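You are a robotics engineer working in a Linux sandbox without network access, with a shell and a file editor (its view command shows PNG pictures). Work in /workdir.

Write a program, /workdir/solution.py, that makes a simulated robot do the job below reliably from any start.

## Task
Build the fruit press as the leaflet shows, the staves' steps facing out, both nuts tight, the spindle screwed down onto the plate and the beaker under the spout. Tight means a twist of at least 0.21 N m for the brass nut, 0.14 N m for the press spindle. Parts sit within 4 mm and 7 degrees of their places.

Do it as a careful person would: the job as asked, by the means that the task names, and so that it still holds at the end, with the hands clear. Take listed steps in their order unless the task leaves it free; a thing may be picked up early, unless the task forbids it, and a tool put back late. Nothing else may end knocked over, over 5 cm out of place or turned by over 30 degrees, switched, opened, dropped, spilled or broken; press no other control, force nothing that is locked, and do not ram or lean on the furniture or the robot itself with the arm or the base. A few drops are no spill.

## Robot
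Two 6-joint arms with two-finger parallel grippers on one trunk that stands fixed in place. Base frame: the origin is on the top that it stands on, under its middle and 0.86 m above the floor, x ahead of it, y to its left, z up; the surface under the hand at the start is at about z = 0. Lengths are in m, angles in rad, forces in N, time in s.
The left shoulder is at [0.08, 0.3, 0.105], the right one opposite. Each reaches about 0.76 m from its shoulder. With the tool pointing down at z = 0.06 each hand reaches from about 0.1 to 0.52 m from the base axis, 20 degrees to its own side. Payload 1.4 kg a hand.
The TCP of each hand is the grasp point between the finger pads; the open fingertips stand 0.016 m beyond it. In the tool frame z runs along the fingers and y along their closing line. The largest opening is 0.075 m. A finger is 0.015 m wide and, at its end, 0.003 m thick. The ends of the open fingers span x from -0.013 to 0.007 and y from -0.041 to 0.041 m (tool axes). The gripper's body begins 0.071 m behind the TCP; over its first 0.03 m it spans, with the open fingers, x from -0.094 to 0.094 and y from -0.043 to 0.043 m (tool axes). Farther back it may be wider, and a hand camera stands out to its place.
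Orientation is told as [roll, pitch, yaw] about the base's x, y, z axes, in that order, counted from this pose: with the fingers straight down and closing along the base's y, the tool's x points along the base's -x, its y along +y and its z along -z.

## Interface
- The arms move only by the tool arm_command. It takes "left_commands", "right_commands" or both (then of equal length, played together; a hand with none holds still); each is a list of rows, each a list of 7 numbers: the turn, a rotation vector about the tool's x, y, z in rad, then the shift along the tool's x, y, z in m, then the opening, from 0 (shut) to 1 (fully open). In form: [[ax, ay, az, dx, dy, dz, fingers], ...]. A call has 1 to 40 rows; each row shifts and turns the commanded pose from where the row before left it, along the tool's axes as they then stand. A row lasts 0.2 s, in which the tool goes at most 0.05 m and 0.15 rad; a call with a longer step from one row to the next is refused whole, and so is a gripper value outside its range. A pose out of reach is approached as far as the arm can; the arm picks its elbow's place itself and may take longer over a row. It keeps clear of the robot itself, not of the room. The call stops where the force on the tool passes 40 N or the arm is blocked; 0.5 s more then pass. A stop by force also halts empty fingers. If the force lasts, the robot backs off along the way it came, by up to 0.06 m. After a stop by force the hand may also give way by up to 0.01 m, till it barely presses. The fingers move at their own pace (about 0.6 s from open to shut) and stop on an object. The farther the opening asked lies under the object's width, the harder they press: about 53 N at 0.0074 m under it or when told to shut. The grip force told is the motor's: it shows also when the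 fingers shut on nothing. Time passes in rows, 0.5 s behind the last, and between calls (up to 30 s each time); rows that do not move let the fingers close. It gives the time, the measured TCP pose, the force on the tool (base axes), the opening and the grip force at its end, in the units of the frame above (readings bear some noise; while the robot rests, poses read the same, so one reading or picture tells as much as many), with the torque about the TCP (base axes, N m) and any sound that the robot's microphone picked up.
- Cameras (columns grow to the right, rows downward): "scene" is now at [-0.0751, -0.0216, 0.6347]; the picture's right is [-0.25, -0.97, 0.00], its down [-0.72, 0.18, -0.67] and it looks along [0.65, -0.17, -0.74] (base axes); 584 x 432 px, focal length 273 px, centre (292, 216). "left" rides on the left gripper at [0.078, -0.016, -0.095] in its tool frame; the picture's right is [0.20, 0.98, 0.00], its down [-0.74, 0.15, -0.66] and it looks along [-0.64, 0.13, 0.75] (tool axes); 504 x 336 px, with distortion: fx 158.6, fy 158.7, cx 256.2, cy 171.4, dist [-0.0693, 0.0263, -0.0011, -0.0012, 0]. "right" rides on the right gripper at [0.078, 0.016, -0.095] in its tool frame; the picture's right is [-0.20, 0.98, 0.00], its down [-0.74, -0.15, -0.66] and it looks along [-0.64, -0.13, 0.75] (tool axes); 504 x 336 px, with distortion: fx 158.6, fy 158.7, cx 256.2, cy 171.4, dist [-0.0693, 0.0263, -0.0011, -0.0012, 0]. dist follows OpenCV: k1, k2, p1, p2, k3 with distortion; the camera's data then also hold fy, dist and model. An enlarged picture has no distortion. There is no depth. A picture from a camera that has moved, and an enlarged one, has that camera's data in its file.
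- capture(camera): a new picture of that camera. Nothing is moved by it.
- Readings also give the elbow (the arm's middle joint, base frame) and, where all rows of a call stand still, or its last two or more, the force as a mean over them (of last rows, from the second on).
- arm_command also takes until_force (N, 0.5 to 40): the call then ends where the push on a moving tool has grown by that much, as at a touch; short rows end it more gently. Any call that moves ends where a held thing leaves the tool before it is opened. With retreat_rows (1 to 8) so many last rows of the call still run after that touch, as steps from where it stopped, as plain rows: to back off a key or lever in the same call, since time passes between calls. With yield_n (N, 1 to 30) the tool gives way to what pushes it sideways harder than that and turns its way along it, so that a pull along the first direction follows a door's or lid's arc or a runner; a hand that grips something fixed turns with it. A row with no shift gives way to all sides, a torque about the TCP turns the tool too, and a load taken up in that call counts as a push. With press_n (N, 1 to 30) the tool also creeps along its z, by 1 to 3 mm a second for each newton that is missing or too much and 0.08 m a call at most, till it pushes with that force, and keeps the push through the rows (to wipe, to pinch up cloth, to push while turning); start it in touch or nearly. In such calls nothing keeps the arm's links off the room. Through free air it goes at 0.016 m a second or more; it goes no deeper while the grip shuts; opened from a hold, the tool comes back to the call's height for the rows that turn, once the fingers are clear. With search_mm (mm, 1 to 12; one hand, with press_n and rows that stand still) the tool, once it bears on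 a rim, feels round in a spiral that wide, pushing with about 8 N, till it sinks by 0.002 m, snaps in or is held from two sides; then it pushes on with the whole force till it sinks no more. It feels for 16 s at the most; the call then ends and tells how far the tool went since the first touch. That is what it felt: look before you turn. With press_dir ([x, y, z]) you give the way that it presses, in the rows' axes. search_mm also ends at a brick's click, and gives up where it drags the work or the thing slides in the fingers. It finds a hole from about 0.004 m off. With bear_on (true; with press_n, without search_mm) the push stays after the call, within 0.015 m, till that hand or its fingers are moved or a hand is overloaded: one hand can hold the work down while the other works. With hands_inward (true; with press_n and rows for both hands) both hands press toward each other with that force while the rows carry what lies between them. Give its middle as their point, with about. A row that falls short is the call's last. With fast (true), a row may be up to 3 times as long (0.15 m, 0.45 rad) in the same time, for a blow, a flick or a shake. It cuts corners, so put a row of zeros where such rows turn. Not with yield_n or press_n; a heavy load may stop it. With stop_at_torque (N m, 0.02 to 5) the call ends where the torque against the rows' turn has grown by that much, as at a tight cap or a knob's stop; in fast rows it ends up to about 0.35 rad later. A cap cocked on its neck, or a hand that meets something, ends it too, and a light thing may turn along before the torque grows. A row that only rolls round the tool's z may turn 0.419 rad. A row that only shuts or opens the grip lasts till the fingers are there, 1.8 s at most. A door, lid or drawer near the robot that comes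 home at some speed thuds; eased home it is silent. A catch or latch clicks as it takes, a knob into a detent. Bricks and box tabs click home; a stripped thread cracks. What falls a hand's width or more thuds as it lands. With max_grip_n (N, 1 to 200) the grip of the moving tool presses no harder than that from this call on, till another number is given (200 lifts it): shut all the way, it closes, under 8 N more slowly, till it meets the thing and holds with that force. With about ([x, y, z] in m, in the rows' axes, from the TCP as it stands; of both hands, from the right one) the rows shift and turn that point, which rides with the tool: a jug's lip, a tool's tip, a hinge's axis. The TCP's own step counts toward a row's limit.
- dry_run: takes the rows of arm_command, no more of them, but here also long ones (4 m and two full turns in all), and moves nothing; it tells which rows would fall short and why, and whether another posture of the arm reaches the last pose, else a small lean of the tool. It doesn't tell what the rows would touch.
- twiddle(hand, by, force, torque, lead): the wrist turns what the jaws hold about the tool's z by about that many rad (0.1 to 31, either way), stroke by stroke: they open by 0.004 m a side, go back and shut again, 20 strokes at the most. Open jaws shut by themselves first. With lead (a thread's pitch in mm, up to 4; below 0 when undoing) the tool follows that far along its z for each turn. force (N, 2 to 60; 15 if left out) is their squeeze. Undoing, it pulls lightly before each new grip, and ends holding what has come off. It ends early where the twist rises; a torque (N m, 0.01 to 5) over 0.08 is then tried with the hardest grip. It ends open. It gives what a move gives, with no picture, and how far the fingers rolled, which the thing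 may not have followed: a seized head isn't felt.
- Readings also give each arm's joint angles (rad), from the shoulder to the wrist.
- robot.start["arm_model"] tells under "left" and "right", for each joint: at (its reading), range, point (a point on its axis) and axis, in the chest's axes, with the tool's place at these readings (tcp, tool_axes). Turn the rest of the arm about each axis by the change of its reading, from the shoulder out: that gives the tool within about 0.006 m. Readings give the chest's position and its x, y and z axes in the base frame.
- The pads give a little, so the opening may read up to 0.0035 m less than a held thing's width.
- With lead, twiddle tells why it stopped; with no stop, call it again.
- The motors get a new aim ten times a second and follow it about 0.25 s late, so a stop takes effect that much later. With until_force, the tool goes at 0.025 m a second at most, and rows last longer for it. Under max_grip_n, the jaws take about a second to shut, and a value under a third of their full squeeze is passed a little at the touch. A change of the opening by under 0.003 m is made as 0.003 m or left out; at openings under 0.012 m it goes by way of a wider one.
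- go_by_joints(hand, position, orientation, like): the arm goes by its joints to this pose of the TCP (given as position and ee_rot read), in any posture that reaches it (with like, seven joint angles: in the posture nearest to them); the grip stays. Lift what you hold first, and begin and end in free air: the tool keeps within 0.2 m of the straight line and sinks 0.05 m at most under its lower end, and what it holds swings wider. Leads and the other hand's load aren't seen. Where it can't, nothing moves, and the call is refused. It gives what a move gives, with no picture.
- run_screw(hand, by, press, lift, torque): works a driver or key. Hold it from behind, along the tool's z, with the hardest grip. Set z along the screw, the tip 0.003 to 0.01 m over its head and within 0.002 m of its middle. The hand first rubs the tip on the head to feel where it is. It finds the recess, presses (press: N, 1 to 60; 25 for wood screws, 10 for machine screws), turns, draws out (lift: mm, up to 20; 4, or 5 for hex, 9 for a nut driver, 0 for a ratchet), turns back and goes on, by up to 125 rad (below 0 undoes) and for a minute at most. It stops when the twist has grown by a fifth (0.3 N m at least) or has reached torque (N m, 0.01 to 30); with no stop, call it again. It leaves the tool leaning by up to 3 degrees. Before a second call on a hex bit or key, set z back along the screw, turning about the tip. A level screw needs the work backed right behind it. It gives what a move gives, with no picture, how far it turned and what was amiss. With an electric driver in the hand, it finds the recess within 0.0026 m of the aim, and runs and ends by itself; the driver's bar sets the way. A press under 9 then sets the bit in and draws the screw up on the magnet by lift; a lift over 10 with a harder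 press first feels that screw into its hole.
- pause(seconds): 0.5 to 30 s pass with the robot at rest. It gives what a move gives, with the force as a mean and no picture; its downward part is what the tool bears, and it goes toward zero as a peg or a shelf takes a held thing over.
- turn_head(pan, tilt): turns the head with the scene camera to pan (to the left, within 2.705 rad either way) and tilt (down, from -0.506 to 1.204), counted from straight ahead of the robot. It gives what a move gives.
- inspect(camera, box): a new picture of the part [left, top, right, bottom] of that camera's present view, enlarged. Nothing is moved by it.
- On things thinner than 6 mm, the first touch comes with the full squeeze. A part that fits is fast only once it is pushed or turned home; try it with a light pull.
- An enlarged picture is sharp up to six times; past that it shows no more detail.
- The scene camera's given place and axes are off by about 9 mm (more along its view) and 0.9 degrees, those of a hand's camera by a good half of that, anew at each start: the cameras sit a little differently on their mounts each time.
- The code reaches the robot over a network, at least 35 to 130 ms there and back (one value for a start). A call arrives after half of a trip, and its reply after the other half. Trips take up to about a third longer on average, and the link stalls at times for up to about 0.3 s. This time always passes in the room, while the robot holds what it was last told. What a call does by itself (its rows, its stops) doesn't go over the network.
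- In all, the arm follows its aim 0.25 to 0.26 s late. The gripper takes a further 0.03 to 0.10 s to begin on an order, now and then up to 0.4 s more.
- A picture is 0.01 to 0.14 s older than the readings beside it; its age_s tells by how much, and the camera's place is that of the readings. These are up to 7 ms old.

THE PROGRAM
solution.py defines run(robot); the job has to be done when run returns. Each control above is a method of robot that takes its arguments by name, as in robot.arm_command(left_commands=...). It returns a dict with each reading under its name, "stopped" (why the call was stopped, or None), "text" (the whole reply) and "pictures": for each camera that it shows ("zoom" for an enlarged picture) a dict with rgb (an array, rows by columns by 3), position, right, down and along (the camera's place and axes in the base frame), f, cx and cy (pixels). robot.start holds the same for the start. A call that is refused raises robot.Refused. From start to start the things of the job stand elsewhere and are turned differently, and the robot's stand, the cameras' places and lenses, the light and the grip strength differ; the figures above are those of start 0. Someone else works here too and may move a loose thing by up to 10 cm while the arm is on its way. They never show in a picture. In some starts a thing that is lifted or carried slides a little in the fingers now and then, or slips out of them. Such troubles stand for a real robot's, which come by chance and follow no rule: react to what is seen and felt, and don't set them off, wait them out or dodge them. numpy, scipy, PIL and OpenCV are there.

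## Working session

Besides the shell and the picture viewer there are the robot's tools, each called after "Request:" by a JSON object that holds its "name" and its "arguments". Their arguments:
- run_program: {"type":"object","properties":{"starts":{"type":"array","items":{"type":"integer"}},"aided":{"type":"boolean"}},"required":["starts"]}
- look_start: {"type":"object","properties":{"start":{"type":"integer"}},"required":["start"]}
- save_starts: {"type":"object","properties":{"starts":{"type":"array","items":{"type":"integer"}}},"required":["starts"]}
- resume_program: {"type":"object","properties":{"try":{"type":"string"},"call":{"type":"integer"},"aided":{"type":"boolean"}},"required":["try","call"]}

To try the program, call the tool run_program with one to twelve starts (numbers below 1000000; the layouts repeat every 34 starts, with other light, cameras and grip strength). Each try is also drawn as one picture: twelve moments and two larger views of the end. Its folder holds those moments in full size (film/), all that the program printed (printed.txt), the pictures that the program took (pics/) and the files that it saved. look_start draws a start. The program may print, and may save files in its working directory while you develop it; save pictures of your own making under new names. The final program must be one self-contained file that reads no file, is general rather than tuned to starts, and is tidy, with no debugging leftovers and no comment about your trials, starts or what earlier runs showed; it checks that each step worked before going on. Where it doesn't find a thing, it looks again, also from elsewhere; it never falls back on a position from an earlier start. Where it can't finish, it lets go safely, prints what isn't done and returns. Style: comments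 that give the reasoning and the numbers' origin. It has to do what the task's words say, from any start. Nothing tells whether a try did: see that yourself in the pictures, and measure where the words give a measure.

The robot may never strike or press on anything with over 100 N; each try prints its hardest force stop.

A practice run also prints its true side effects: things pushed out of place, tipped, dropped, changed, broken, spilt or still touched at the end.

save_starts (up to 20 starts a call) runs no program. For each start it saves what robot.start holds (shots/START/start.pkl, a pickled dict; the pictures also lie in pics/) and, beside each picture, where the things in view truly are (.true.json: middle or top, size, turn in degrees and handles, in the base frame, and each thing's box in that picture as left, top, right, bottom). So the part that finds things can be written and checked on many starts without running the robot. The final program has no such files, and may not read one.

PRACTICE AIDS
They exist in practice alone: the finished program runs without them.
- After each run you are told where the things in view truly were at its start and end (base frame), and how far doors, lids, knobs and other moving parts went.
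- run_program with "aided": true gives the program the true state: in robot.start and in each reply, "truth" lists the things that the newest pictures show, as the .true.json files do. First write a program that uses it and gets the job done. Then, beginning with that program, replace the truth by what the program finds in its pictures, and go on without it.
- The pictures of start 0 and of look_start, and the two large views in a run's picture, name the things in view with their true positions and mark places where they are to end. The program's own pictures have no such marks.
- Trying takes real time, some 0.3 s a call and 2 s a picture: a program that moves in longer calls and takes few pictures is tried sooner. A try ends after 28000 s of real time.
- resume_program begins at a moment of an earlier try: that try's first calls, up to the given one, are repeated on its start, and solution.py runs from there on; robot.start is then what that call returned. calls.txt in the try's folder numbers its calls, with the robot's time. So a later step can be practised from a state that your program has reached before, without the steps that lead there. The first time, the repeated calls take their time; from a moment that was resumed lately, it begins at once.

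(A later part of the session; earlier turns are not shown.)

```bash
cd /workdir && cat src/g_motion.py src/i_plan.py
```

```text
# ---------------------------------------------------------------- moving

FULL_WIDTH = 0.075
# At this angle of the elbow only 4 mm of reach are left.
STRAIGHT_ELBOW = 0.5
# The robot halts a hand 10 to 25 mm from an arm's foot, as dry_run tells, by the side that it comes with.
BERTH = 25
# Leaning back, clear of the other arm and of the head's view, with the hand's camera facing the stand.
PARK = np.array([-0.1, -0.9, 2.0, 1.15, 1.2, 0.0])


def between(A, B, stride=0.048):
    """Poses on the straight way from A to B, as many as the limits on a row ask for."""
    d = gap(A, B)
    count = int(max(norm(d[:3]) / 0.148, norm(d[3:]) / stride)) + 1
    return list(nudged(A, d * np.arange(1, count + 1)[:, None] / count))


def row(A, B, opening):
    step = inv(A) @ B
    return np.r_[turn_of(step[:3, :3]), step[:3, 3], min(opening / FULL_WIDTH, 1)].round(9).tolist()


def freedom(q):
    """Distance in rad from the joints' ends and from where the arm is hard to steer: with two of
    the wrist's axes in line, with the wrist over the arm's foot, or with the elbow nearly straight."""
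    lift, fore, pitch = np.moveaxis(np.cumsum(q[..., 1:4], -1), -1, 0)
    out = UPPER_ARM * np.sin(lift) + FOREARM[0] * np.cos(fore) + FOREARM[2] * np.sin(fore) + WRIST * np.sin(pitch)
    steering = np.min([1.38 - abs(q[..., 4] - np.pi / 2), (out - 0.02) / 0.2, q[..., 2] - STRAIGHT_ELBOW], axis=0)
    return np.minimum(joint_room(q), np.nan_to_num(steering))


class Motion(Bench):
    def __init__(self, robot):
        super().__init__(robot)
        self.reply, self.berth = robot.start, BERTH

    def ask(self, control, **arguments):
        try:
            return getattr(self.robot, control)(**arguments)
        except self.robot.Refused as refusal:
            raise Trouble("the robot refused a call: %s" % refusal)

    def take_in(self, reply):
        self.reply = reply
        for arm in self.arms.values():
            arm.read(reply)

    def other(self, arm):
        return next(a for a in self.arms.values() if a is not arm)

    @staticmethod
    def rows(arm, aims):
        """Rows that command these poses in turn, where a number sets the opening; and how they end."""
        rows, T, opening = [], arm.aim, arm.opening
        for aim in aims:
            if np.ndim(aim) == 0:
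                opening, aim = float(aim), T
            for goal in between(T, aim):
                rows.append(row(T, goal, opening))
                T = goal
        return rows, T, opening

    def send(self, arm, aims, **options):
        """Where a call is stopped or falls short, the robot goes on from the measured pose."""
        rows, aim, arm.opening = self.rows(arm, aims)
        while rows:
            self.take_in(self.ask("arm_command", **{arm.hand + "_commands": rows[:40]}, **options))
            stop, rows = self.reply["stopped"], rows[40:]
            if stop or "out of reach" in self.reply["text"]:
                arm.aim = aim = read_pose(self.reply, arm.hand)
                if stop or rows:
                    raise Stopped("the %s arm was stopped: %s" % (arm.hand, stop or "out of reach"))
        arm.aim = aim

    def anchor(self, arm):
        """Rows are relative, and the robot drops small shortfalls without a word: set the command outright."""
        aim = arm.aims_along(arm.posture[None])[0]
        angles = Rotation.from_matrix((aim @ FINGERS_DOWN)[:3, :3]).as_euler("xyz")
        with contextlib.suppress(Trouble):
            self.take_in(self.ask("go_by_joints", hand=arm.hand, position=aim[:3, 3].tolist(), orientation=angles.tolist(),
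                                  like=np.insert(arm.readings, 2, 0).tolist()))
            arm.aim = read_pose(self.reply, arm.hand) if self.reply["stopped"] else aim

    def allows(self, arm, tools, width):
        """Whether the robot, which keeps clear of itself, would take the tool through these poses."""
        self.park(self.other(arm))
        postures = arm.posture_for(tools)
        aims = [arm.aim, *arm.aims_along(np.r_[np.linspace(arm.posture, postures[0], 6)[1:], postures[1:]])]
        rows = [row(A, B, width + 0.01) for A, B in zip(aims, aims[1:])]
        return "fall short" not in self.ask("dry_run", **{arm.hand + "_commands": rows})["text"]

    @staticmethod
    def guided(arm, tools):
        """Aims that take the tool through these poses, as far as the joints allow."""
        postures = arm.posture_for(np.array(tools))
        postures = postures[np.minimum.accumulate(joint_room(arm.readings_at(postures))) > 0.02]
        return arm.aims_along(postures) if len(postures) else []

    @staticmethod
    def paced(arm, corners):
        """Aims that go straight in joint space from corner to corner, easing in and out of each."""
        postures = []
        for a, b in zip(corners, corners[1:]):
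            T = forward(arm.hand, np.linspace(a, b, 21))
            rows = [max(norm(d[:3]) / 0.135, norm(d[3:]) / 0.04, abs(b - a).max() / 20 / 0.18)
                    for d in map(gap, T, T[1:])]
            rows = np.r_[0, np.cumsum(rows)]
            pace = np.cumsum([0.4] + [1] * int(rows[-1] + 0.3) + [0.5, 0.15])
            share = np.interp(pace / pace[-1] * rows[-1], rows, np.linspace(0, 1, 21))
            postures += list(a + share[:, None] * (b - a))
        return arm.aims_along(np.array(postures))

    def obstacles(self, arm, without=(), parked=False):
        """All that the arm must keep off. The robot swerves on its own where the hands come close,
        so the other hand is given a wide berth."""
        other = self.other(arm)
        frames = other.frames_at(PARK) if parked else other.frames
        balls = np.r_[arm_balls(frames), moved_balls(frames[6], np.array([[0, 0, -0.07, 0.1]]))] + [0, 0, 0, 0.02]
        return ([(thing.shape, thing.pose) for thing in self.fixed + self.parts
                 if thing.found and thing is not arm.held and thing not in without]
                + self.scenery(self.berth) + [(ball_shape(balls), np.eye(4))])

    def room(self, arm, postures, width, obstacles, reach, laden=False):
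        """For each posture the gap between the obstacles and the arm, with its load if laden."""
        frames, balls = arm.frames_at(postures), hand_balls(arm.hand, width)
        if laden and arm.held:
            balls = np.r_[balls, moved_balls(arm.held.value, arm.held.shape.skin())]
        return clearance(np.concatenate([moved_balls(frames[6], balls), arm_balls(frames)[:, 3:]], 1), obstacles, reach)

    def route(self, arm, goal, margin):
        """Corners of a way in joint space that keeps the margin, except close to its two ends.
        The longer the search for one lasts, the less of the margin it asks for."""
        obstacles, rng, strictness = self.obstacles(arm), self.belief.rng, 1.0
        ends = np.array([arm.posture, goal])
        at_ends = self.room(arm, ends, arm.opening, obstacles, margin, True) - 1.5 * MM
        if at_ends[1] < -6 * MM:
            raise Trouble("something is in the %s arm's way" % arm.hand)

        def length(a, b):
            return norm((b - a) * [0.45, 0.4, 0.35, 0.25, 0.2, 0.1], axis=-1)

        def free(a, b):
            way = np.linspace(a, b, int(length(a, b) / 0.012) + 3)
            needed = np.minimum((at_ends + 0.15 * strictness * length(ends, way[:, None])).min(1), strictness * margin)
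            if arm.held is self.sieve and (arm.frames_at(way)[6] @ arm.held.value)[:, 2, 2].min() < np.cos(35 * DEG):
                return False
            return all((self.room(arm, way[k::3], arm.opening, obstacles, margin, True) >= needed[k::3]).all()
                       for k in (1, 2, 0))

        def total(way):
            return sum(map(length, way, way[1:]))

        if free(*ends):
            return list(ends)
        trees, ways = [[[ends[0]]], [[ends[1]]]], []
        for k in range(900):
            strictness = strictness if ways else np.interp(k, (200, 700), (1, 0.3))
            branch = trees[k % 2][rng.integers(len(trees[k % 2]))]
            corner = branch[-1] + rng.uniform(0, 0.7) ** 2 * (ends[1 - k % 2] - branch[-1])
            corner += rng.uniform(0, 0.35) * np.array([0, -0.6, -0.4, 0.1, 0, 0])
            corner += rng.normal(size=6) * min(0.01 * k, 0.3) * (rng.random() if ways else 1)
            if k % 6 > 3:
                tool = arm.frames_at(branch[-1])[6] @ shift(z=-rng.uniform(0, 0.03))
                corner = arm.posture_for(shift(z=rng.uniform(0, 0.06)) @ nudged(tool, rng.normal(size=6) * spread(4, 4)))
            promising = all(total([*branch, corner, ends[1 - k % 2]]) < total(way) for way in ways)
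            if promising and freedom(corner) > 0.05 and free(branch[-1], corner):
                trees[k % 2].append(branch + [corner])
                rest = min(trees[1 - k % 2], key=lambda other: length(other[-1], corner))
                if free(corner, rest[-1]):
                    way = (branch + [corner] + rest[::-1])[::-1 if k % 2 else 1]
                    for i in range(len(way) - 2, 0, -1):
                        if free(way[i - 1], way[i + 1]):
                            del way[i]
                    ways.append(way)
            # A load should not be swung about, so a shorter way is sought for it for a while.
            if ways and (not arm.held or min(map(total, ways)) < total(ends) + 0.04 + 0.001 * k):
                break
        if not ways:
            raise Trouble("the %s arm finds no clear way" % arm.hand)
        return min(ways, key=total)

    def rise(self, arm):
        """Go straight up until hand and load are clear and nothing is left between empty fingers.
        Where the wrist does not allow that, tip the hand or back away as well."""
        obstacles, best = self.obstacles(arm), (-1.0, None)
        pitch = joint_axes(arm.hand, arm.frames)[3]
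        for tip, back in ((0, 0), (-3, 0), (0, 1), (-3, 1), (3, 0)):
            way = np.arange(0, 0.11, 0.01)[:, None] * np.r_[tip * pitch, UP - back * arm.pose[:3, 2]]
            tools = nudged(arm.pose, way)
            postures = arm.posture_for(tools)
            free = np.fmin(joint_room(arm.readings_at(postures)), postures[:, 2] - STRAIGHT_ELBOW)
            postures = postures[np.minimum.accumulate(free) >= min(0.01, free[0])]
            rooms = np.array([self.room(arm, postures, share * arm.width, obstacles, 7 * MM, True)
                              for share in ((1,) if arm.held else (1, 0.5, 0))])
            if tip or back:
                rooms = rooms[:, np.minimum.accumulate(rooms[0]) >= min(rooms[0, 0], MM)]
            room = rooms.min(0)
            if room.max() > best[0]:
                best = room.max(), tools[room.argmax()] if room.argmax() else None
            if best[0] > 4 * MM:
                break
        if best[1] is not None:
            with contextlib.suppress(OutOfReach):
                self.lift(arm, best[1])

    def lift(self, arm, tool):
        """Slide up to a pose. Friction swallows up to 2 cm of a command that last went down."""
        self.slide(arm, shift(z=max(-arm.lead()[5], 0)) @ tool, stride=0.012)
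        if self.miss(arm, tool)[5] > 12 * MM:
            self.slide(arm, tool, gain=0.4)

    def travel(self, arm, posture, margin=0.018):
        if np.isnan(posture).any():
            raise OutOfReach("the %s arm is too short" % arm.hand)
        self.rise(arm)
        if abs(posture - arm.posture).max() < 0.02:
            return
        if joint_room(inverse(arm.hand, arm.aims_along(arm.posture[None])[0])) > 0.02:
            self.anchor(arm)
        corners = self.route(arm, posture, margin)
        aims = self.paced(arm, corners)
        arm.moved_to(arm.readings_at(corners[-2]))
        self.send(arm, aims)
        if norm(self.miss(arm, arm.frames_at(posture)[6])[3:]) > 0.035:
            raise Trouble("the %s arm did not get there" % arm.hand)

    def park(self, arm):
        if abs(arm.posture - PARK).max() > 0.1:
            self.travel(arm, PARK, 0.025)

    @staticmethod
    def miss(arm, tool, point=np.eye(4)):
        """The nudge, at a point given as a pose in the tool's axes, that takes the tool to that pose."""
        return gap(arm.pose @ point, tool @ point)

    def aimed(self, arm, tool, point=np.eye(4), gain=1.0):
        """The command that takes the tool there. It keeps the lead by which the present command
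        overcomes the joints' friction, but no more than that can need, lest a push build up."""
        posture = arm.posture_for(nudged(arm.pose @ point, gain * self.miss(arm, tool, point)) @ inv(point))
        if np.isnan(posture).any():
            raise OutOfReach("the %s arm is too short" % arm.hand)
        readings = arm.readings_at(posture)
        # A joint that turns back first has to cross its backlash.
        readings -= arm.slack_after(3 * (readings - arm.readings)) - arm.slack
        step = gap(forward(arm.hand, arm.readings) @ point, forward(arm.hand, readings) @ point)
        return nudged(arm.eased(20 * MM) @ point, step) @ inv(point)

    def slide(self, arm, tool, point=np.eye(4), stride=0.015, gain=1.0):
        """Go straight to a nearby pose of the tool."""
        self.send(arm, between(arm.aim, self.aimed(arm, tool, point, gain), stride))

    def settle(self, arm, tool, point, tolerance):
        """Correct until the point is within tolerance of its goal, sideways. The joints stick and
        then jump, so each round makes up only a part of the miss."""
        for _ in range(7):
            miss = self.miss(arm, tool, point)
            if norm(miss[3:5]) < tolerance and abs(miss[5]) < 1.5 * MM and norm(miss[:3]) < 1.3 * DEG:
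                return
            self.slide(arm, tool, point, gain=np.array([0.5, 0.5, 0.5, 0.8, 0.8, 0.6]))

    def sink(self, arm, step, point, stride, swing=0.0):
        """Command a step down, then circle up to swing wide; gives by how much the point stayed behind.
        The joints give way with about 0.35 N a mm, which keeps the push light."""
        goal = step @ arm.pose
        aim = self.aimed(arm, goal, point)
        circling = [shift(*polar(swing * k / 18, 60 * k)) @ aim for k in (*range(7, 19), 0)]
        self.send(arm, between(arm.aim, aim, stride) + (circling if swing else []))
        behind = -self.miss(arm, goal, point)[5]
        if behind > 4 * MM:
            self.send(arm, [shift(z=(arm.pose - goal)[2, 3] - MM) @ aim])
        return behind


# ---------------------------------------------------------------- choosing how to carry a part

# A grip is the tool's pose in the part's axes, the part's width there and a liking from 0 to 1.
# A place is the list of poses that a part passes on its way in: the first in free air, the last at rest.
Grip = collections.namedtuple("Grip", "tool width liking")
Move = collections.namedtuple("Move", "score arm grip place home")
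# The fingers come in by so much wider than the part, and from so high; they leave with less to spare.
SPARE, HOVER, RELEASE = 15 * MM, 25 * MM, 8 * MM


def grips(point, headings, tilts, best_tilt, width, liking=1.0):
    """Grips at a point (mm). The fingers lean from straight down toward a heading (degrees), and
    close across it. The hand's camera hangs under them, or rides on top where the tilt is negative."""
    return [Grip(shift(*np.multiply(point, MM)) @ rot_z(heading * DEG) @ rot_y(-tilt * DEG) @ FINGERS_DOWN @ inv(PINCH),
                 width * MM, liking / (1 + ((tilt - best_tilt) / 50) ** 2)) for heading in headings for tilt in tilts]


# The wrist cannot point straight down at the press's height, so all grips are tilted.
GRIPS = {
    "stave": (grips((3, 0, 73), (90, -90), [*range(-30, 65, 5), -90, -60, -45, 80, 100, 120], 28, 8.7)
              + grips((2, 0, 72), (0, 180), range(-30, 61, 10), 30, 23.8, 0.5)
              + [grip for side in (1, -1) for x, z, liking in ((3, 50, 0.3), (5, 58, 0.2), (5, 35, 0.15), (5, 18, 0.1))
                 for grip in grips((-side * x, 0, z), (90 - 90 * side,), range(40, 141, 10), 60, 23.8, liking)
                 + grips((-side * x, 0, z), (90 + 90 * side,), range(-120, -29, 15), -45, 23.8, liking)]
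              + [grip for side in (1, -1) for z, liking in ((52, 0.3), (25, 0.1))
                 for grip in grips((0, -6 * side, z), (90 * side,), range(45, 136, 15), 60, 14.8, liking)
                 + grips((0, -6 * side, z), (-90 * side,), range(-120, -29, 15), -45, 14.8, liking)]),
    "hoop": grips((0, 69, 8), (90, -90), range(-40, 56, 5), 25, 7.6),
    "sieve": grips((0, 39.9, 76), (0, 180), range(-20, 81, 10), 35, 3.4),
    "plate": grips((0, 0, 28), (0,), range(-45, 81, 5), 30, 22),
    "beam": ([grip for y, liking in ((0, 1.0), (14, 0.9), (28, 0.8), (50, 0.5))
              for grip in grips((0, y, 9), (90, -90), range(10, 66, 5), 40, 28.4, liking)]
             + grips((0, 0, 26.5), range(0, 180, 15), range(30, 51, 5), 35, 24.2, 0.4)
             + [grip._replace(tool=rot_y(np.pi / 2) @ grip.tool) for y in (-32, -24, 24, 32)
                for grip in grips((-8.9, y, 3), (90, -90), range(0, 46, 15), 20, 17.8, 0.6)]),
    "nut": (grips((0, 0, 12), (0,), [-120, -105, -90, -75, -60, *range(-45, 101, 5), 115, 125], 40, 28.2)
            + grips((0, 0, 12), (7.5,), range(-42, 0, 5), 40, 28.2)
            + grips((0, 0, 4), (0,), [*range(-150, -40, 15), 120, 135, 150], 0, 28.2)
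            + [grip._replace(tool=rot_x(np.pi / 2) @ grip.tool) for grip in grips((0, 7, 7), (0, 180), (0,), 0, 14, 0.3)]),
    "spindle": (grips((0, 0, 83), range(0, 60, 15), range(-120, 121, 10), 60, 50)
                + [grip for z in (25, 54) for side in (1, -1)
                   for grip in grips((0, 0, z), range(0, 60, 15), side * np.arange(40, 141, 10), 0, 11, z / 100)]),
    "beaker": (grips((0, 0, 32), (0,), [-120, -90, -70, *range(-60, 71, 10), 90, 120], 30, 54)
               + grips((0, 25.4, 35), (0, 180), range(-40, 51, 10), 25, 3.2, 0.6)),
}


def high(thing, table):
    """The grips by which a part can be put in. The low ones only serve to turn it over."""
    return [grip for grip in table if (grip.tool @ PINCH)[2, 3] > {"stave": 60, "nut": 8, "spindle": 70}.get(thing.name, -9) * MM]


def from_above(T, height=HOVER):
    return np.stack([shift(z=height) @ T, T], -3)


class Planner(Eyes):
    def spare(self):
        """In a cramped place, the fingers' room to spare shrinks along with the berth."""
        return SPARE * max(self.berth / BERTH, 0.4)

    def varied(self, thing):
        """More grips, for cramped places. They lean a little otherwise and take the part up to 6 mm
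        nearer the fingers' flared edge and 2 mm nearer their tips, which leaves it 3 mm of pad."""
        ranges = (0, -8 * DEG, 0, -MM), (15 * DEG * thing.round, 8 * DEG, 6 * MM, 2 * MM)
        return [Grip(rot_z(spin) @ grip.tool @ PINCH @ rot_y(lean) @ shift(aside, 0, -short) @ inv(PINCH),
                     grip.width, grip.liking * (1 - 40 * aside - 80 * abs(short)))
                for grip in GRIPS[thing.name] for spin, lean, aside, short in self.belief.rng.uniform(*ranges, (16, 4))]

    def ease(self, arm, thing, places, table, spare):
        """For each place, each of the thing's alike turns and each grip of the table: from 0, where
        the arm cannot do it, to the grip's liking, where joints and fingers have room to spare."""
        tools = np.moveaxis(places[:, :, None, None] @ thing.alike[:, None] @ np.array([g.tool for g in table]), 1, 3)
        postures = arm.posture_for(tools)
        widths, likings = np.array([grip[1:] for grip in table]).T
        score, obstacles = np.zeros(tools.shape[:3]), self.obstacles(arm, [thing], True)
        heights = tools[..., 2, :] @ np.c_[arm.mount[:, 3], np.r_[BODY_BALLS[2, :3], 1]]
        possible = (freedom(postures).min(-1) > 0) & (heights.min((-1, -2)) > 0.01)
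        for width in set(widths):
            ok = possible & (widths == width)
            if ok.any():
                free = freedom(arm.readings_at(postures[ok])).min(-1)
                room = np.concatenate([self.room(arm, some, width + spare, obstacles, 4 * MM) for some in np.array_split(
                    postures[ok].reshape(-1, 6), 1 + ok.sum() // 200)]).reshape(len(free), -1).min(-1)
                score[ok] = (1 - np.exp((0.04 - free).clip(None, 0) / 0.12)) * np.sqrt(room.clip(0) / (4 * MM))
                # Reaching far across is disliked, and so is a posture that has failed before.
                first = postures[ok][:, 0]
                score[ok] *= (1 - 0.4 * (first[:, 0] - 0.7).clip(0)) * 0.2 ** (cdist(first, arm.barred) < 0.25).sum(1)
        return score * likings

    def holds(self, thing):
        """For each arm the grips by which it has the thing or could take it, liked as they are easy."""
        if isinstance(thing.parent, Arm):
            return {thing.parent: [Grip(inv(thing.value), thing.parent.width, 1.0)]}
        cramped, holds = self.berth < BERTH, {}
        table = self.varied(thing) if cramped else GRIPS[thing.name]
        lift = 2 * HOVER if thing is self.spindle and lean_of(thing.pose) < 0.5 else HOVER
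        for arm in self.arms.values():
            ease = self.ease(arm, thing, from_above(thing.pose, lift)[None], table, self.spare())[0].T
            holds[arm] = [Grip(thing.alike[e.argmax()] @ grip.tool, grip.width, e.max())
                          for grip, e in zip(table, ease) if e.any()]
            if cramped:
                some = sorted(holds[arm], key=lambda grip: -grip.liking * self.belief.rng.uniform(0.5, 1))[:50]
                holds[arm] = [grip for grip in some if self.allows(arm, from_above(thing.pose @ grip.tool), grip.width)]
        return holds

    def best_move(self, thing, holds, places, worth=None):
        """The easiest move to one of the places; those with a worth are stops on the way."""
        best = Move(0.0, None, None, None, False)
        for arm, table in holds.items():
            table = high(thing, table) if worth is None else table
            if table and len(places):
                score = self.ease(arm, thing, places, table, RELEASE if worth is None else SPARE)
                score *= 1 if worth is None else worth[:, None, None]
                p, a, g = np.unravel_index(score.argmax(), score.shape)
                if score.max() > best.score:
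                    best = Move(score.max(), arm, table[g], places[p] @ thing.alike[a], worth is None)
        return best

    def spots(self, thing):
        """Free, flat places where the thing can be set down, upright or the way it last lay.
        A nut that lay upside down is righted by way of its side; at need it is let go a little tipped."""
        rng, height_at, count = self.belief.rng, self.heights(), 2500
        downs = [down for down, _ in RESTS[thing.name]]
        lay = thing.down if isinstance(thing.parent, Arm) else -thing.pose[2, :3]
        last = np.argmax([(thing.alike[:, :3, :3] @ down @ lay).max() for down in downs])
        # What it may stand on is lowered out of the way; loose parts have to be kept off however flat they are.
        obstacles = ([(shape, shift(z=-0.02) @ T) for shape, T in self.obstacles(self.arms["left"], [thing])[:-1]]
                     + [(part.shape, part.pose) for part in self.parts if part.found and part is not thing])
        skin = thing.shape.skin()[::4]
        downs = downs[:last + 1] if thing.round else list({downs[0], downs[last]})
        spots = []
        for down in downs + [(0.3, 0, -1)] * (thing in self.nuts and self.berth < BERTH):
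            lying = resting(down) @ shift(*-thing.shape.middle())
            corners = np.concatenate([apply(lying, solid.corners) for solid in thing.shape.solids])
            footprint = np.mgrid[-1:1:9j, -1:1:9j, 0:1].reshape(3, -1).T * (abs(corners).max(0) + 8 * MM)
            floors = pose(place=rng.uniform((0.14, -0.42, 0), (0.46, 0.42, 0), (count, 3))) @ rot_z(rng.uniform(0, 7, count))
            ground = height_at(footprint @ np.swapaxes(floors[:, :3, :3], 1, 2) + floors[:, None, :3, 3])
            floors[:, 2, 3] = ground[:, 0] - corners[:, 2].min()
            poses = floors[(np.ptp(ground, axis=1) < MM) & (ground[:, 0] < (BOARD_TOP + 1) * MM)][:500] @ lying
            clear = clearance(moved_balls(poses, skin), obstacles, 0.014, -1) >= 0.014 if len(poses) else []
            spots += list(poses[clear][:max(240 // len(thing.alike), 25)])
        return from_above(np.reshape(spots, (-1, 4, 4)))

    def onward(self, thing, spots, places, usable):
        """For each spot, how easily one of the usable grips then takes the thing on to one of the places.
        To save time, only the twelve best of the grips that suit a sample of the spots are tried on all."""
        worth = np.zeros(len(spots))
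        for arm in self.arms.values() if len(spots) and len(places) else ():
            ease = self.ease(arm, thing, places, usable, RELEASE).max((0, 1))
            suits = self.ease(arm, thing, spots[::10], usable, SPARE).any((0, 1))
            table = [usable[i]._replace(liking=ease[i]) for i in np.argsort(-ease * (suits + 0.01))[:12] if ease[i] > 0]
            if table:
                worth = np.maximum(worth, self.ease(arm, thing, spots, table, SPARE).max((1, 2)))
        return worth

    def choose(self, things, places):
        """Which of the things to move next, and how: straight to one of the places or, where that is
        awkward, to a spot from which another grip or the other arm does better."""
        holds = {thing: self.holds(thing) for thing in things}
        moves = {thing: self.best_move(thing, holds[thing], places) for thing in things}
        chosen = max(things, key=lambda thing: moves[thing].score)
        if moves[chosen].score > 0.2:
            return chosen, moves[chosen]
        # The detour is spent on the one that is least likely to go straight anywhere else.
        likings = {thing: [grip.liking for table in holds[thing].values() for grip in table] for thing in things}
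        thing = max(things, key=lambda thing: (min(max(likings[thing], default=0), 0.25), -sum(likings[thing])))
        spots = self.spots(thing)
        worth = self.onward(thing, spots, places, high(thing, GRIPS[thing.name]))
        relay = self.best_move(thing, holds[thing], spots[worth > 0], worth[worth > 0])
        if moves[chosen].score > 0.3 * relay.score:
            return chosen, moves[chosen]
        if not relay.score:
            # It takes two stops, as when a lying part has to be swung round before it can be stood up.
            near = spots[sum((self.ease(arm, thing, spots, table, SPARE).any((1, 2))
                              for arm, table in holds[thing].items() if table), 0 * worth) > 0]
            worth = self.onward(thing, near, spots[worth > 0.3 * worth.max(initial=0)][:40], GRIPS[thing.name])
            relay = self.best_move(thing, holds[thing], near[worth > 0], worth[worth > 0])
        return thing, relay

    def plan(self, things, places):
        """Choose a move with the usual room for the hand; where none is any good, make do with less."""
        choices = []
        for berth in (BERTH, 18, 11, 5):
            self.berth = berth
            choices.append((berth, *self.choose(things, places)))
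            if choices[-1][2].score > 0.05:
                break
        self.berth, thing, move = max(choices, key=lambda choice: choice[2].score * (choice[0] + 10))
        if not move.score:
            self.lost += [thing] * (not thing.parent)
            raise Trouble("no grip takes the %s to its place" % thing.name)
        return thing, move
```

```bash
cd /workdir && cat src/j_hands.py src/k_screws.py; for s in 90 61 95; do echo == $s; tools/lg 021 $s 0 9999 170 "TROUBLE|PLAN|DRY|MISSING|SEARCH" | head -50; done
```

```text
# ---------------------------------------------------------------- picking and placing

# Going down, the loaded joints keep sliding, so nearly the whole sideways miss can be made up.
STEER = np.array([0.5, 0.5, 0.5, 0.9, 0.9, 1.0])
# A part is brought to so high over its opening. If it is so far to the side, it cannot be in it.
ABOVE, ASTRAY = 18 * MM, 7 * MM


class Hands(Planner):
    def grasp(self, arm, thing, grip):
        def tool(height):
            return shift(z=height) @ thing.pose @ grip.tool

        self.park(self.other(arm))
        self.rise(arm)
        arm.opening = grip.width + self.spare()
        self.travel(arm, arm.posture_for(tool(HOVER)))
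        self.unsettle(thing, 0.3)
        self.watch([thing], thing.corners(), ["scene", arm.hand])
        for height in (HOVER, 0.015, 0.007) if norm(self.miss(arm, tool(0))[3:5]) > 5 * MM else (0.015, 0.007):
            self.slide(arm, tool(height), PINCH, gain=STEER)
        self.watch([thing], thing.corners(), [arm.hand])
        self.slide(arm, tool(0.5 * MM), PINCH, gain=STEER)
        self.settle(arm, tool(0), PINCH, 1.2 * MM)
        self.shut(arm, thing, grip.width)
        thing.down, arm.held = -thing.pose[2, :3], thing
        # The pads centre and square the part; along them it stays where it was.
        slip = gap(PINCH, inv(arm.pose) @ tool(0) @ PINCH) * [0, 1, 0, 1, 0, 1]
        thing.put(arm, nudged(PINCH, slip) @ inv(grip.tool @ PINCH), spread(0.8, 0.4))

    def pick(self, arm, thing, grip):
        self.grasp(arm, thing, grip)
        lifted = shift(z=HOVER) @ arm.pose
        self.send(arm, self.guided(arm, [arm.pose, *between(arm.pose, lifted, 0.012)]))
        for _ in range(2):
            if self.miss(arm, lifted)[5] > 12 * MM:
                self.lift(arm, lifted)
        if self.miss(arm, lifted)[5] > HOVER - 5 * MM:
            self.let_go(arm, None, SPARE)
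            raise Trouble("the %s does not come up" % thing.name)
        self.check_hold(arm)

    def shut(self, arm, thing, width, force=200):
        """A light grip may halt early, at the first finger's touch."""
        self.send(arm, [0.0], max_grip_n=force)
        if not -6 * MM < arm.width - width < (3.5 if force > 50 else 9) * MM or arm.width < 0.8 * MM:
            self.lost.append(thing)
            raise Trouble("the fingers missed the %s" % thing.name)

    def check_hold(self, arm):
        thing = arm.held
        if arm.width < 0.8 * MM:
            raise Trouble("the %s has slipped out" % thing.name)
        self.unsettle(thing, 1)
        self.watch([thing], thing.corners(), ["scene", arm.hand])

    def let_go(self, arm, parent, spare):
        thing = arm.held
        thing.hand_to(parent)
        arm.held = None
        self.unsettle(thing, 0.7)
        self.send(arm, [arm.eased(8 * MM), arm.width + spare + MM])
        arm.strain(2)
        self.rise(arm)

    def regain(self, arm):
        """Find a part again that has swung round between the pads; False if it does not show."""
        thing, pinch = arm.held, arm.pose @ PINCH
        self.attend(self.other(arm), pinch[:3, 3], 0.2)
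        views = self.views_of(cloud(pinch[:3, 3], 1.5 * thing.shape.radius()), [thing])
        swings = pinch @ rot_y(np.arange(-96, 97, 12) * DEG) @ inv(PINCH) @ thing.value
        shows = bool(views) and self.best_fit(thing, views, [(T, spread(5, 5)) for T in swings]) > SEEN
        thing.found = True
        thing.hand_to(arm)
        self.park(self.other(arm))
        return shows

    def set_down(self, arm, place, seen=True):
        thing = arm.held
        self.travel(arm, arm.posture_for(place[0] @ inv(thing.value)))
        if seen:
            self.check_hold(arm)
        for height in (0.016, 0.009, 0.004):
            self.slide(arm, shift(z=height) @ place[-1] @ inv(thing.value), thing.value, gain=STEER)
        self.settle(arm, shift(z=0.004) @ place[-1] @ inv(thing.value), thing.value, 3 * MM)
        behind = 0.0
        for _ in range(10):
            behind += self.sink(arm, shift(z=-3 * MM), PINCH, 2 * MM)
            if behind > 3.5 * MM:
                break
        if seen and (thing.pose - place[-1])[2] @ np.r_[thing.shape.middle(), 1] > 6 * MM:
            raise Trouble("the %s meets something on its way down" % thing.name)
        self.let_go(arm, None, SPARE)
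        if 5 * DEG < lean_of(place[-1]) < 30 * DEG:
            self.lost.append(thing)
        else:
            self.watch([thing], thing.corners(), ["scene", arm.hand])

    def watch_joint(self, arm, point, slip):
        """Place the held thing and the stand exactly, around the point where they are to meet."""
        thing = arm.held
        if arm.width < 0.8 * MM:
            raise Trouble("the %s has slipped out" % thing.name)
        self.unsettle(thing, slip)
        self.watch([self.stand, thing], np.r_[thing.corners(), cloud((thing.pose @ point)[:3, 3] - 0.01 * UP, 0.022)])

    def line_up(self, arm, tool, point, tolerance, attempt):
        """Bring the point of the held thing just over its opening; tool(h) has it h above the mouth.
        Later attempts bring the other hand's camera close and, should the pictures mislead, try to each side."""
        thing, aside = arm.held, shift(*polar((0.6 + 0.3 * attempt) * MM * (attempt > 1), 137 * attempt))
        for h in (11 * MM, 6.5 * MM):
            self.slide(arm, aside @ tool(h), thing.value @ point, gain=STEER)
        if attempt % 3 == 1:
            self.attend(self.other(arm), (thing.pose @ point)[:3, 3], 0.18, other=arm.camera)
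        self.watch_joint(arm, point, 0.2)
        self.slide(arm, aside @ tool(3 * MM), thing.value @ point, gain=STEER)
        self.settle(arm, aside @ tool(2.5 * MM), thing.value @ point, tolerance)

    def insert(self, arm, path, point, depth, tolerance):
        """Put a point of the held thing that deep into its opening. path(h) is the thing's pose in
        the stand's axes while the point is h above the opening's mouth."""
        thing = arm.held

        def tool(h):
            return self.stand.pose @ path(h) @ inv(thing.value)

        def height():
            return -self.miss(arm, tool(0), thing.value @ point)[5]

        def left():
            return depth + height()

        def astray():
            return self.miss(arm, tool(height()), thing.value @ point)

        def down(by, stride, swing=0.0):
            # A push bends the wrist, which would cock the part if it were not righted as it goes.
            here = thing.pose @ point
            righting = nudged(here, 0.6 * astray() * (height() < caught)) @ inv(here)
            return self.sink(arm, tool(height() - by) @ inv(tool(height())) @ righting, thing.value @ point, stride, swing)

        caught, attempt, jams = -min(3 * MM, 0.6 * depth), 0, 0
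        for _ in range(11):
            if height() > caught:
                self.line_up(arm, tool, point, tolerance, attempt)
                down(height() + min(depth, 6 * MM), 2 * MM)
                attempt += 1
            if height() > caught:
                down(min(left() + MM, 8 * MM), 4 * MM, 6 * MM)
            stuck = [False]
            while len(stuck) < 8 and sum(stuck) < 3 and height() < caught and left() > 0.5 * MM:
                stuck.append(down(min(left() + 3 * MM, 0.016), 4 * MM, 5 * MM * stuck[-1]) > 4.5 * MM)
            arm.strain(3)
            self.unsettle(self.stand, 0.15)
            self.watch_joint(arm, point, 0.6)
            if height() < caught and norm(astray()[3:]) > ASTRAY:
                raise Trouble("the %s has gone down beside its opening" % thing.name)
            jams += height() < caught
            if height() < caught and (left() < 1.8 * MM or jams > 4):
                # The staves give way sideways, so what is between or round them has to be centred.
                for _ in range(3):
                    if norm(astray()[3:]) > tolerance + 0.5 * MM:
                        self.slide(arm, shift(*astray()[3:5], MM) @ arm.pose)
                return
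        raise Trouble("the %s does not go in" % thing.name)


# ---------------------------------------------------------------- screwing

# A thread's pitch, and the height over its seat at which a part first meets it.
Thread = collections.namedtuple("Thread", "pitch length")
THREADS = {"nut": Thread(NUT_PITCH * MM, (STUD_TOP - POST_TOP - BEAM_HEIGHT) * MM),
           "spindle": Thread(SPINDLE_PITCH * MM, (POST_TOP + BUSH_HEIGHT - PLATE_TOP) * MM)}
# In N m. The task asks for 0.21 and 0.14; friction in the joints can add 0.3 to what the motors tell.
TWIST = 0.55
FIRST_STROKE = 80 * DEG
# So light a grip slips when the part comes home in mid stroke, before the stand is dragged round.
RUNNING_GRIP = 10


class Screws(Hands):
    def arc(self, arm, tool, start, end, pace=0.135):
        """Aims that take the tool from one angle of a stroke toward another, easing in and out."""
        share = np.cumsum([0.3, 0.65] + [1] * int(abs(end - start) / pace) + [0.6, 0.2])
        return self.guided(arm, [tool(start + (end - start) * s) for s in share / share[-1]])

    def start_thread(self, arm, goal):
        """Set the held part on its thread and turn it until it holds against a pull of some 4 N."""
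        thing, tip = arm.held, np.eye(4)
        mouth = shift(z=THREADS[thing.name].length) @ goal

        def tool(height, angle=0.0):
            return self.stand.pose @ shift(z=height) @ mouth @ rot_z(-angle) @ inv(thing.value)

        def progress():
            arm.strain(2)
            self.watch_joint(arm, tip, 0.4)
            T = inv(self.stand.pose @ mouth) @ thing.pose
            return T[2, 3], -yaw_of(T)

        def push(by):
            self.send(arm, between(arm.aim, shift(z=-by) @ arm.aim, 3 * MM))

        self.watch_joint(arm, tip, 1)
        for attempt in range(5):
            self.line_up(arm, tool, tip, 0.5 * MM, attempt)
            for _ in range(2):
                push(7 * MM)
                rest, _ = progress()
            with contextlib.suppress(Stopped):
                self.send(arm, self.arc(arm, lambda a: tool(rest - 7 * MM, a), 0, FIRST_STROKE, 0.07), stop_at_torque=0.3)
            self.unsettle(self.stand, 0.2)
            before, _ = progress()
            push(arm.lead()[5] - 14 * MM)
            after, angle = progress()
            if after < min(before + 3 * MM, 0):
                push(14 * MM)
                return
            self.send(arm, self.arc(arm, lambda a: tool(0.012, a), angle, 0))
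        raise Trouble("the %s does not catch its thread" % thing.name)

    def longest_stroke(self, thing, axis):
        """The arm and the grip that turn the part farthest in one go, all the way down, and how far.
        Steep grips are preferred, since the hand's camera sees over the beam from them."""
        way, step = self.stand.pose @ np.array([shift(z=(thing.value - axis)[2, 3] + 0.012) @ axis, axis]), 5 * DEG
        table = [g._replace(liking=1) for g in high(thing, GRIPS[thing.name])
                 if abs(g.tool[1, 2]) < 0.01 and g.tool[0, 2] > 0.3 and g.tool[2, 2] < -0.1]
        steepness, best = np.array([1 - g.tool[2, 2] for g in table]), (0,)
        for arm in self.arms.values():
            ease = self.ease(arm, thing, way @ rot_z(np.arange(72 // len(thing.alike)) * step)[:, None], table, SPARE)
            runs = [np.zeros(len(table))]
            for row in np.tile(ease.swapaxes(0, 1).reshape(72, -1), (2, 1)):
                runs.append((runs[-1] + 1) * (row > 0.3))
            spans = (np.array(runs[1:]) - 1) * step
            k, g = np.unravel_index((spans * steepness).argmax(), spans.shape)
            if spans[k, g] * steepness[g] > best[0]:
                best = spans[k, g] * steepness[g], arm, table[g]._replace(tool=rot_z(k * step) @ table[g].tool), spans[k, g]
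        if not best[0]:
            raise Trouble("no hand can turn the %s" % thing.name)
        return best[1:]

    def tighten(self, arm, thing, span):
        """Turn on in small steps, by span at most; True once the twist is reached."""
        reached = 0
        while span > 0 and reached < 2:
            lever = (arm.pose - thing.pose)[:3, 3]
            twist = (self.reply[arm.hand + "_wrist_torque"] + np.cross(lever, self.reply[arm.hand + "_force"]))[2]
            reached = (reached + 1) * (twist > TWIST)
            step = np.interp(twist, (0.2, TWIST), (0.03, 0.01)) * (not reached)
            self.slide(arm, thing.pose @ rot_z(-step) @ inv(thing.pose) @ arm.pose, PINCH)
            span -= max(step, 0.008)
        return reached == 2

    def screw_down(self, thing, seat):
        """Turn a started part stroke by stroke until it is home and tight."""
        pitch, snug = THREADS[thing.name].pitch, False
        arm, grip, span = self.longest_stroke(thing, seat)
        wide, lead = grip.width + SPARE + 4 * MM, pitch / (2 * np.pi)

        def height():
            return (thing.value - seat)[2, 3]

        def tool(angle):
            return self.stand.pose @ seat @ shift(z=max(height() - lead * angle, 0)) @ rot_z(-angle) @ grip.tool

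        def look():
            # On its thread, the part can only have turned and sunk.
            self.unsettle(self.stand, 0.15)
            upright = seat @ shift(z=height()) @ rot_z(yaw_of(thing.value))
            thing.put(self.stand, upright, spread((0.4, 0.4, 20), (0.4, 0.4, 0.3 + pitch / MM / 3)))
            self.watch([self.stand, thing], cloud(thing.corners().mean(0) - 0.04 * UP, 0.07), ["scene", arm.hand])

        self.park(self.other(arm))
        self.rise(arm)
        arm.opening = wide
        self.travel(arm, arm.posture_for(shift(z=0.012) @ tool(0)))
        strokes = int(1.2 * (max(height(), 0) + 2 * MM) / (lead * span)) + 2
        for stroke in range(strokes + 4):
            if stroke % 3 == 0 or snug:
                look()
            self.settle(arm, tool(0), PINCH, 2 * MM)
            tight = False
            if snug or stroke >= strokes:
                self.shut(arm, thing, grip.width)
                tight, snug = self.tighten(arm, thing, min(span, 1.2)), False
            else:
                self.shut(arm, thing, grip.width, RUNNING_GRIP)
                try:
                    self.send(arm, self.arc(arm, tool, 0, span), stop_at_torque=0.15)
                except Stopped as stop:
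                    snug = "torque" in str(stop)
            angle = wrapped(yaw_of(grip.tool @ inv(arm.pose) @ self.stand.pose @ seat) - 1) + 1
            thing.value = shift(z=-np.clip(height() + MM, 0, lead * angle)) @ thing.value @ rot_z(-angle)
            self.send(arm, [wide] + ([] if tight else self.arc(arm, lambda a: shift(z=lead * a) @ tool(a), angle, 0)))
            if tight:
                arm.strain(3)
                self.rise(arm)
                look()
                if height() > 2.5 * MM:
                    raise Trouble("the %s binds before it is home" % thing.name)
                return
        raise Trouble("the %s does not come tight" % thing.name)


== 90
19 SEARCH sieve 15 0.60 [ 299.7 -211.8 13.2] lean 1
19 SEARCH plate 15 0.84 [ 162.8 -202.7 12.2] lean 0
19 SEARCH beaker 15 0.94 [199.8 151.9 12.3] lean 0
77 SEARCH sieve 2 0.74 [ 306.7 -213.8 12.1] lean 0
84 SEARCH plate 2 0.82 [ 167.9 -205.2 12.1] lean 0
93 SEARCH beaker 2 0.80 [201.1 149.7 12.1] lean 0
111 SEARCH spindle 15 0.51 [ 271.4 -343.8 14.9] lean 77
111 SEARCH nut 15 0.49 [338.7 85.6 32. ] lean 90
111 SEARCH nut 15 0.34 [0. 0. 0.] lean 0
117 SEARCH spindle 2 0.57 [ 270.2 -342.5 15.7] lean 76
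126 SEARCH nut 2 0.00 [338.7 85.6 32. ] lean 90
126 SEARCH nut 1 0.00 [338.7 85.6 32. ] lean 90
134 SEARCH nut 4 0.00 [338.7 85.6 32. ] lean 90
134 SEARCH nut 4 0.00 [0. 0. 0.] lean 0
142 SEARCH nut 6 0.00 [338.7 85.6 32. ] lean 90
142 SEARCH nut 6 0.00 [0. 0. 0.] lean 0
148 SEARCH nut 4 0.00 [338.7 85.6 32. ] lean 90
148 SEARCH nut 4 0.00 [0. 0. 0.] lean 0
154 SEARCH nut 4 0.49 [ 134.5 -315.3 -0. ] lean 2
154 SEARCH nut 4 0.04 [0. 0. 0.] lean 0
158 SEARCH nut 2 0.53 [ 134.5 -315.3 -0.3] lean 1
167 SEARCH nut 4 0.00 [0. 0. 0.] lean 0
173 SEARCH nut 4 0.00 [0. 0. 0.] lean 0
178 DRY 5 1 11 7
179 DRY 5 0 16 7
180 DRY 5 0 12 8
181 DRY 5 0 10 7
182 DRY 5 0 13 6
183 DRY 5 0 12 6
184 DRY 5 0 15 6
185 DRY 5 1 9 7
186 DRY 5 1 8 6
187 DRY 5 1 8 6
188 DRY 5 0 11 10
189 DRY 5 0 18 5
190 DRY 5 0 18 5
191 DRY 5 0 15 5
192 DRY 5 0 18 5
192 PLAN 5 nut 16 right score 0.09 spot [ 269.9 -277.7 12. ] w 28 tilt 28 [-4. 2.1 16.1]
208 TROUBLE the fingers missed the nut
219 SEARCH nut 2 0.50 [ 134.4 -315.3 -0.1] lean 1
222 DRY 5 0 12 8
223 DRY 5 0 12 7
224 DRY 5 0 12 7
225 DRY 5 0 12 6
226 DRY 5 0 11 6
227 DRY 5 0 9 8
228 DRY 5 0 15 7
229 DRY 5 0 15 6
230 DRY 5 0 9 7
== 61
16 SEARCH sieve 12 0.88 [ 351.6 -184. 12.6] lean 0
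16 SEARCH plate 12 0.81 [ 221.2 -215.2 12. ] lean 0
16 SEARCH beaker 12 0.69 [183.7 266.7 -0.8] lean 3
75 SEARCH sieve 2 0.77 [ 352.1 -190.8 12. ] lean 0
82 SEARCH plate 2 0.76 [ 220.6 -219.7 12.6] lean 0
91 SEARCH beaker 2 0.72 [188.7 260.9 -0.5] lean 0
106 SEARCH spindle 12 0.11 [0. 0. 0.] lean 0
106 SEARCH nut 12 0.68 [ 216.2 -338.4 11.8] lean 4
106 SEARCH nut 12 0.47 [ 169.1 -326.5 13.8] lean 87
112 SEARCH nut 2 0.47 [ 216.7 -339.6 10.9] lean 1
119 SEARCH nut 2 0.54 [ 163. -325.6 -0.2] lean 1
128 SEARCH spindle 4 0.50 [ 419.8 -344.5 13.7] lean 75
132 SEARCH spindle 2 0.47 [ 419.5 -345.2 17.2] lean 76
137 PLAN 25 nut 16 right score 0.63 spot [ 289.7 -286.1 12. ] w 28 tilt 20 [ 0. -0. 12.]
149 PLAN 25 nut 16 right score 0.75 spot [ 294. -332.3 12. ] w 29 tilt 25 [-0.5 -0.3 11.2]
167 DRY 18 0 43 25
168 DRY 18 0 47 20
169 DRY 18 0 45 21
170 DRY 18 0 44 19
171 DRY 18 0 45 22
172 DRY 18 0 45 19
173 DRY 18 0 44 20
174 DRY 18 0 38 19
175 DRY 18 0 45 22
176 DRY 18 0 45 19
177 DRY 18 0 49 18
178 DRY 18 0 44 22
179 DRY 18 0 41 20
180 DRY 18 0 44 18
181 DRY 18 0 43 19
182 DRY 18 0 45 18
183 DRY 18 1 45 24
184 DRY 18 1 43 23
185 DRY 11 0 12 12
186 DRY 11 0 11 8
187 DRY 11 0 44 14
188 DRY 11 0 45 17
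189 DRY 11 0 46 14
190 DRY 11 0 16 9
191 DRY 11 0 15 11
192 DRY 11 0 44 18
193 DRY 11 0 13 10
194 DRY 11 0 44 22
195 DRY 11 0 48 16
196 DRY 11 0 42 17
197 DRY 11 0 42 16
198 DRY 11 0 40 20
199 DRY 11 0 46 19
200 DRY 11 0 49 13
201 DRY 11 0 16 9
== 95
19 SEARCH sieve 15 0.76 [ 349.2 -212.1 13.5] lean 0
19 SEARCH plate 15 0.80 [ 219.2 -240.2 11.8] lean 0
19 SEARCH beaker 15 0.71 [195.1 243.1 -0.6] lean 3
76 SEARCH sieve 2 0.76 [ 349.5 -210.5 12. ] lean 0
83 SEARCH plate 2 0.79 [ 217.6 -236.5 12.1] lean 0
92 SEARCH beaker 2 0.83 [197.3 245.2 0.6] lean 0
110 SEARCH spindle 15 0.14 [0. 0. 0.] lean 0
110 SEARCH nut 15 0.69 [ 210. -354.6 11.8] lean 3
110 SEARCH nut 15 0.46 [ 161.8 -343.1 13.8] lean 88
116 SEARCH nut 2 0.58 [ 209.9 -355.4 11.4] lean 3
123 SEARCH nut 2 0.52 [ 157.8 -340. -0.7] lean 3
132 SEARCH spindle 4 0.51 [ 412.8 -365.7 13.2] lean 75
136 SEARCH spindle 2 0.60 [ 412.7 -366.9 16.1] lean 75
141 PLAN 25 nut 16 right score 0.64 spot [ 303.3 -278.8 12. ] w 28 tilt 25 [ 0. 0. 12.]
153 PLAN 25 nut 16 right score 0.78 spot [ 295.6 -330.3 12. ] w 27 tilt 24 [-0.3 0.6 11.1]
170 DRY 18 0 43 20
171 DRY 18 0 43 20
172 DRY 18 0 42 19
173 DRY 18 0 42 18
174 DRY 18 0 42 19
175 DRY 18 0 45 20
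176 DRY 18 0 41 18
177 DRY 18 0 44 19
178 DRY 11 0 12 8
179 DRY 11 0 12 12
180 DRY 11 0 11 7
181 DRY 11 0 42 18
182 DRY 11 0 13 8
183 DRY 11 0 39 15
184 DRY 11 0 12 6
185 DRY 11 0 12 8
186 DRY 11 0 13 6
187 DRY 11 0 12 14
188 DRY 11 0 41 13
189 DRY 11 0 10 9
190 DRY 11 0 10 9
191 DRY 11 0 12 14
192 DRY 11 0 40 13
193 DRY 11 0 38 16
194 DRY 11 0 10 9
195 DRY 11 0 11 14
196 DRY 11 0 13 17
197 DRY 11 0 42 12
198 DRY 11 0 13 16
199 DRY 11 0 43 15
200 DRY 11 0 44 13
201 DRY 11 0 40 17
202 DRY 11 0 41 14
203 DRY 11 0 12 13
204 DRY 11 0 13 13
```

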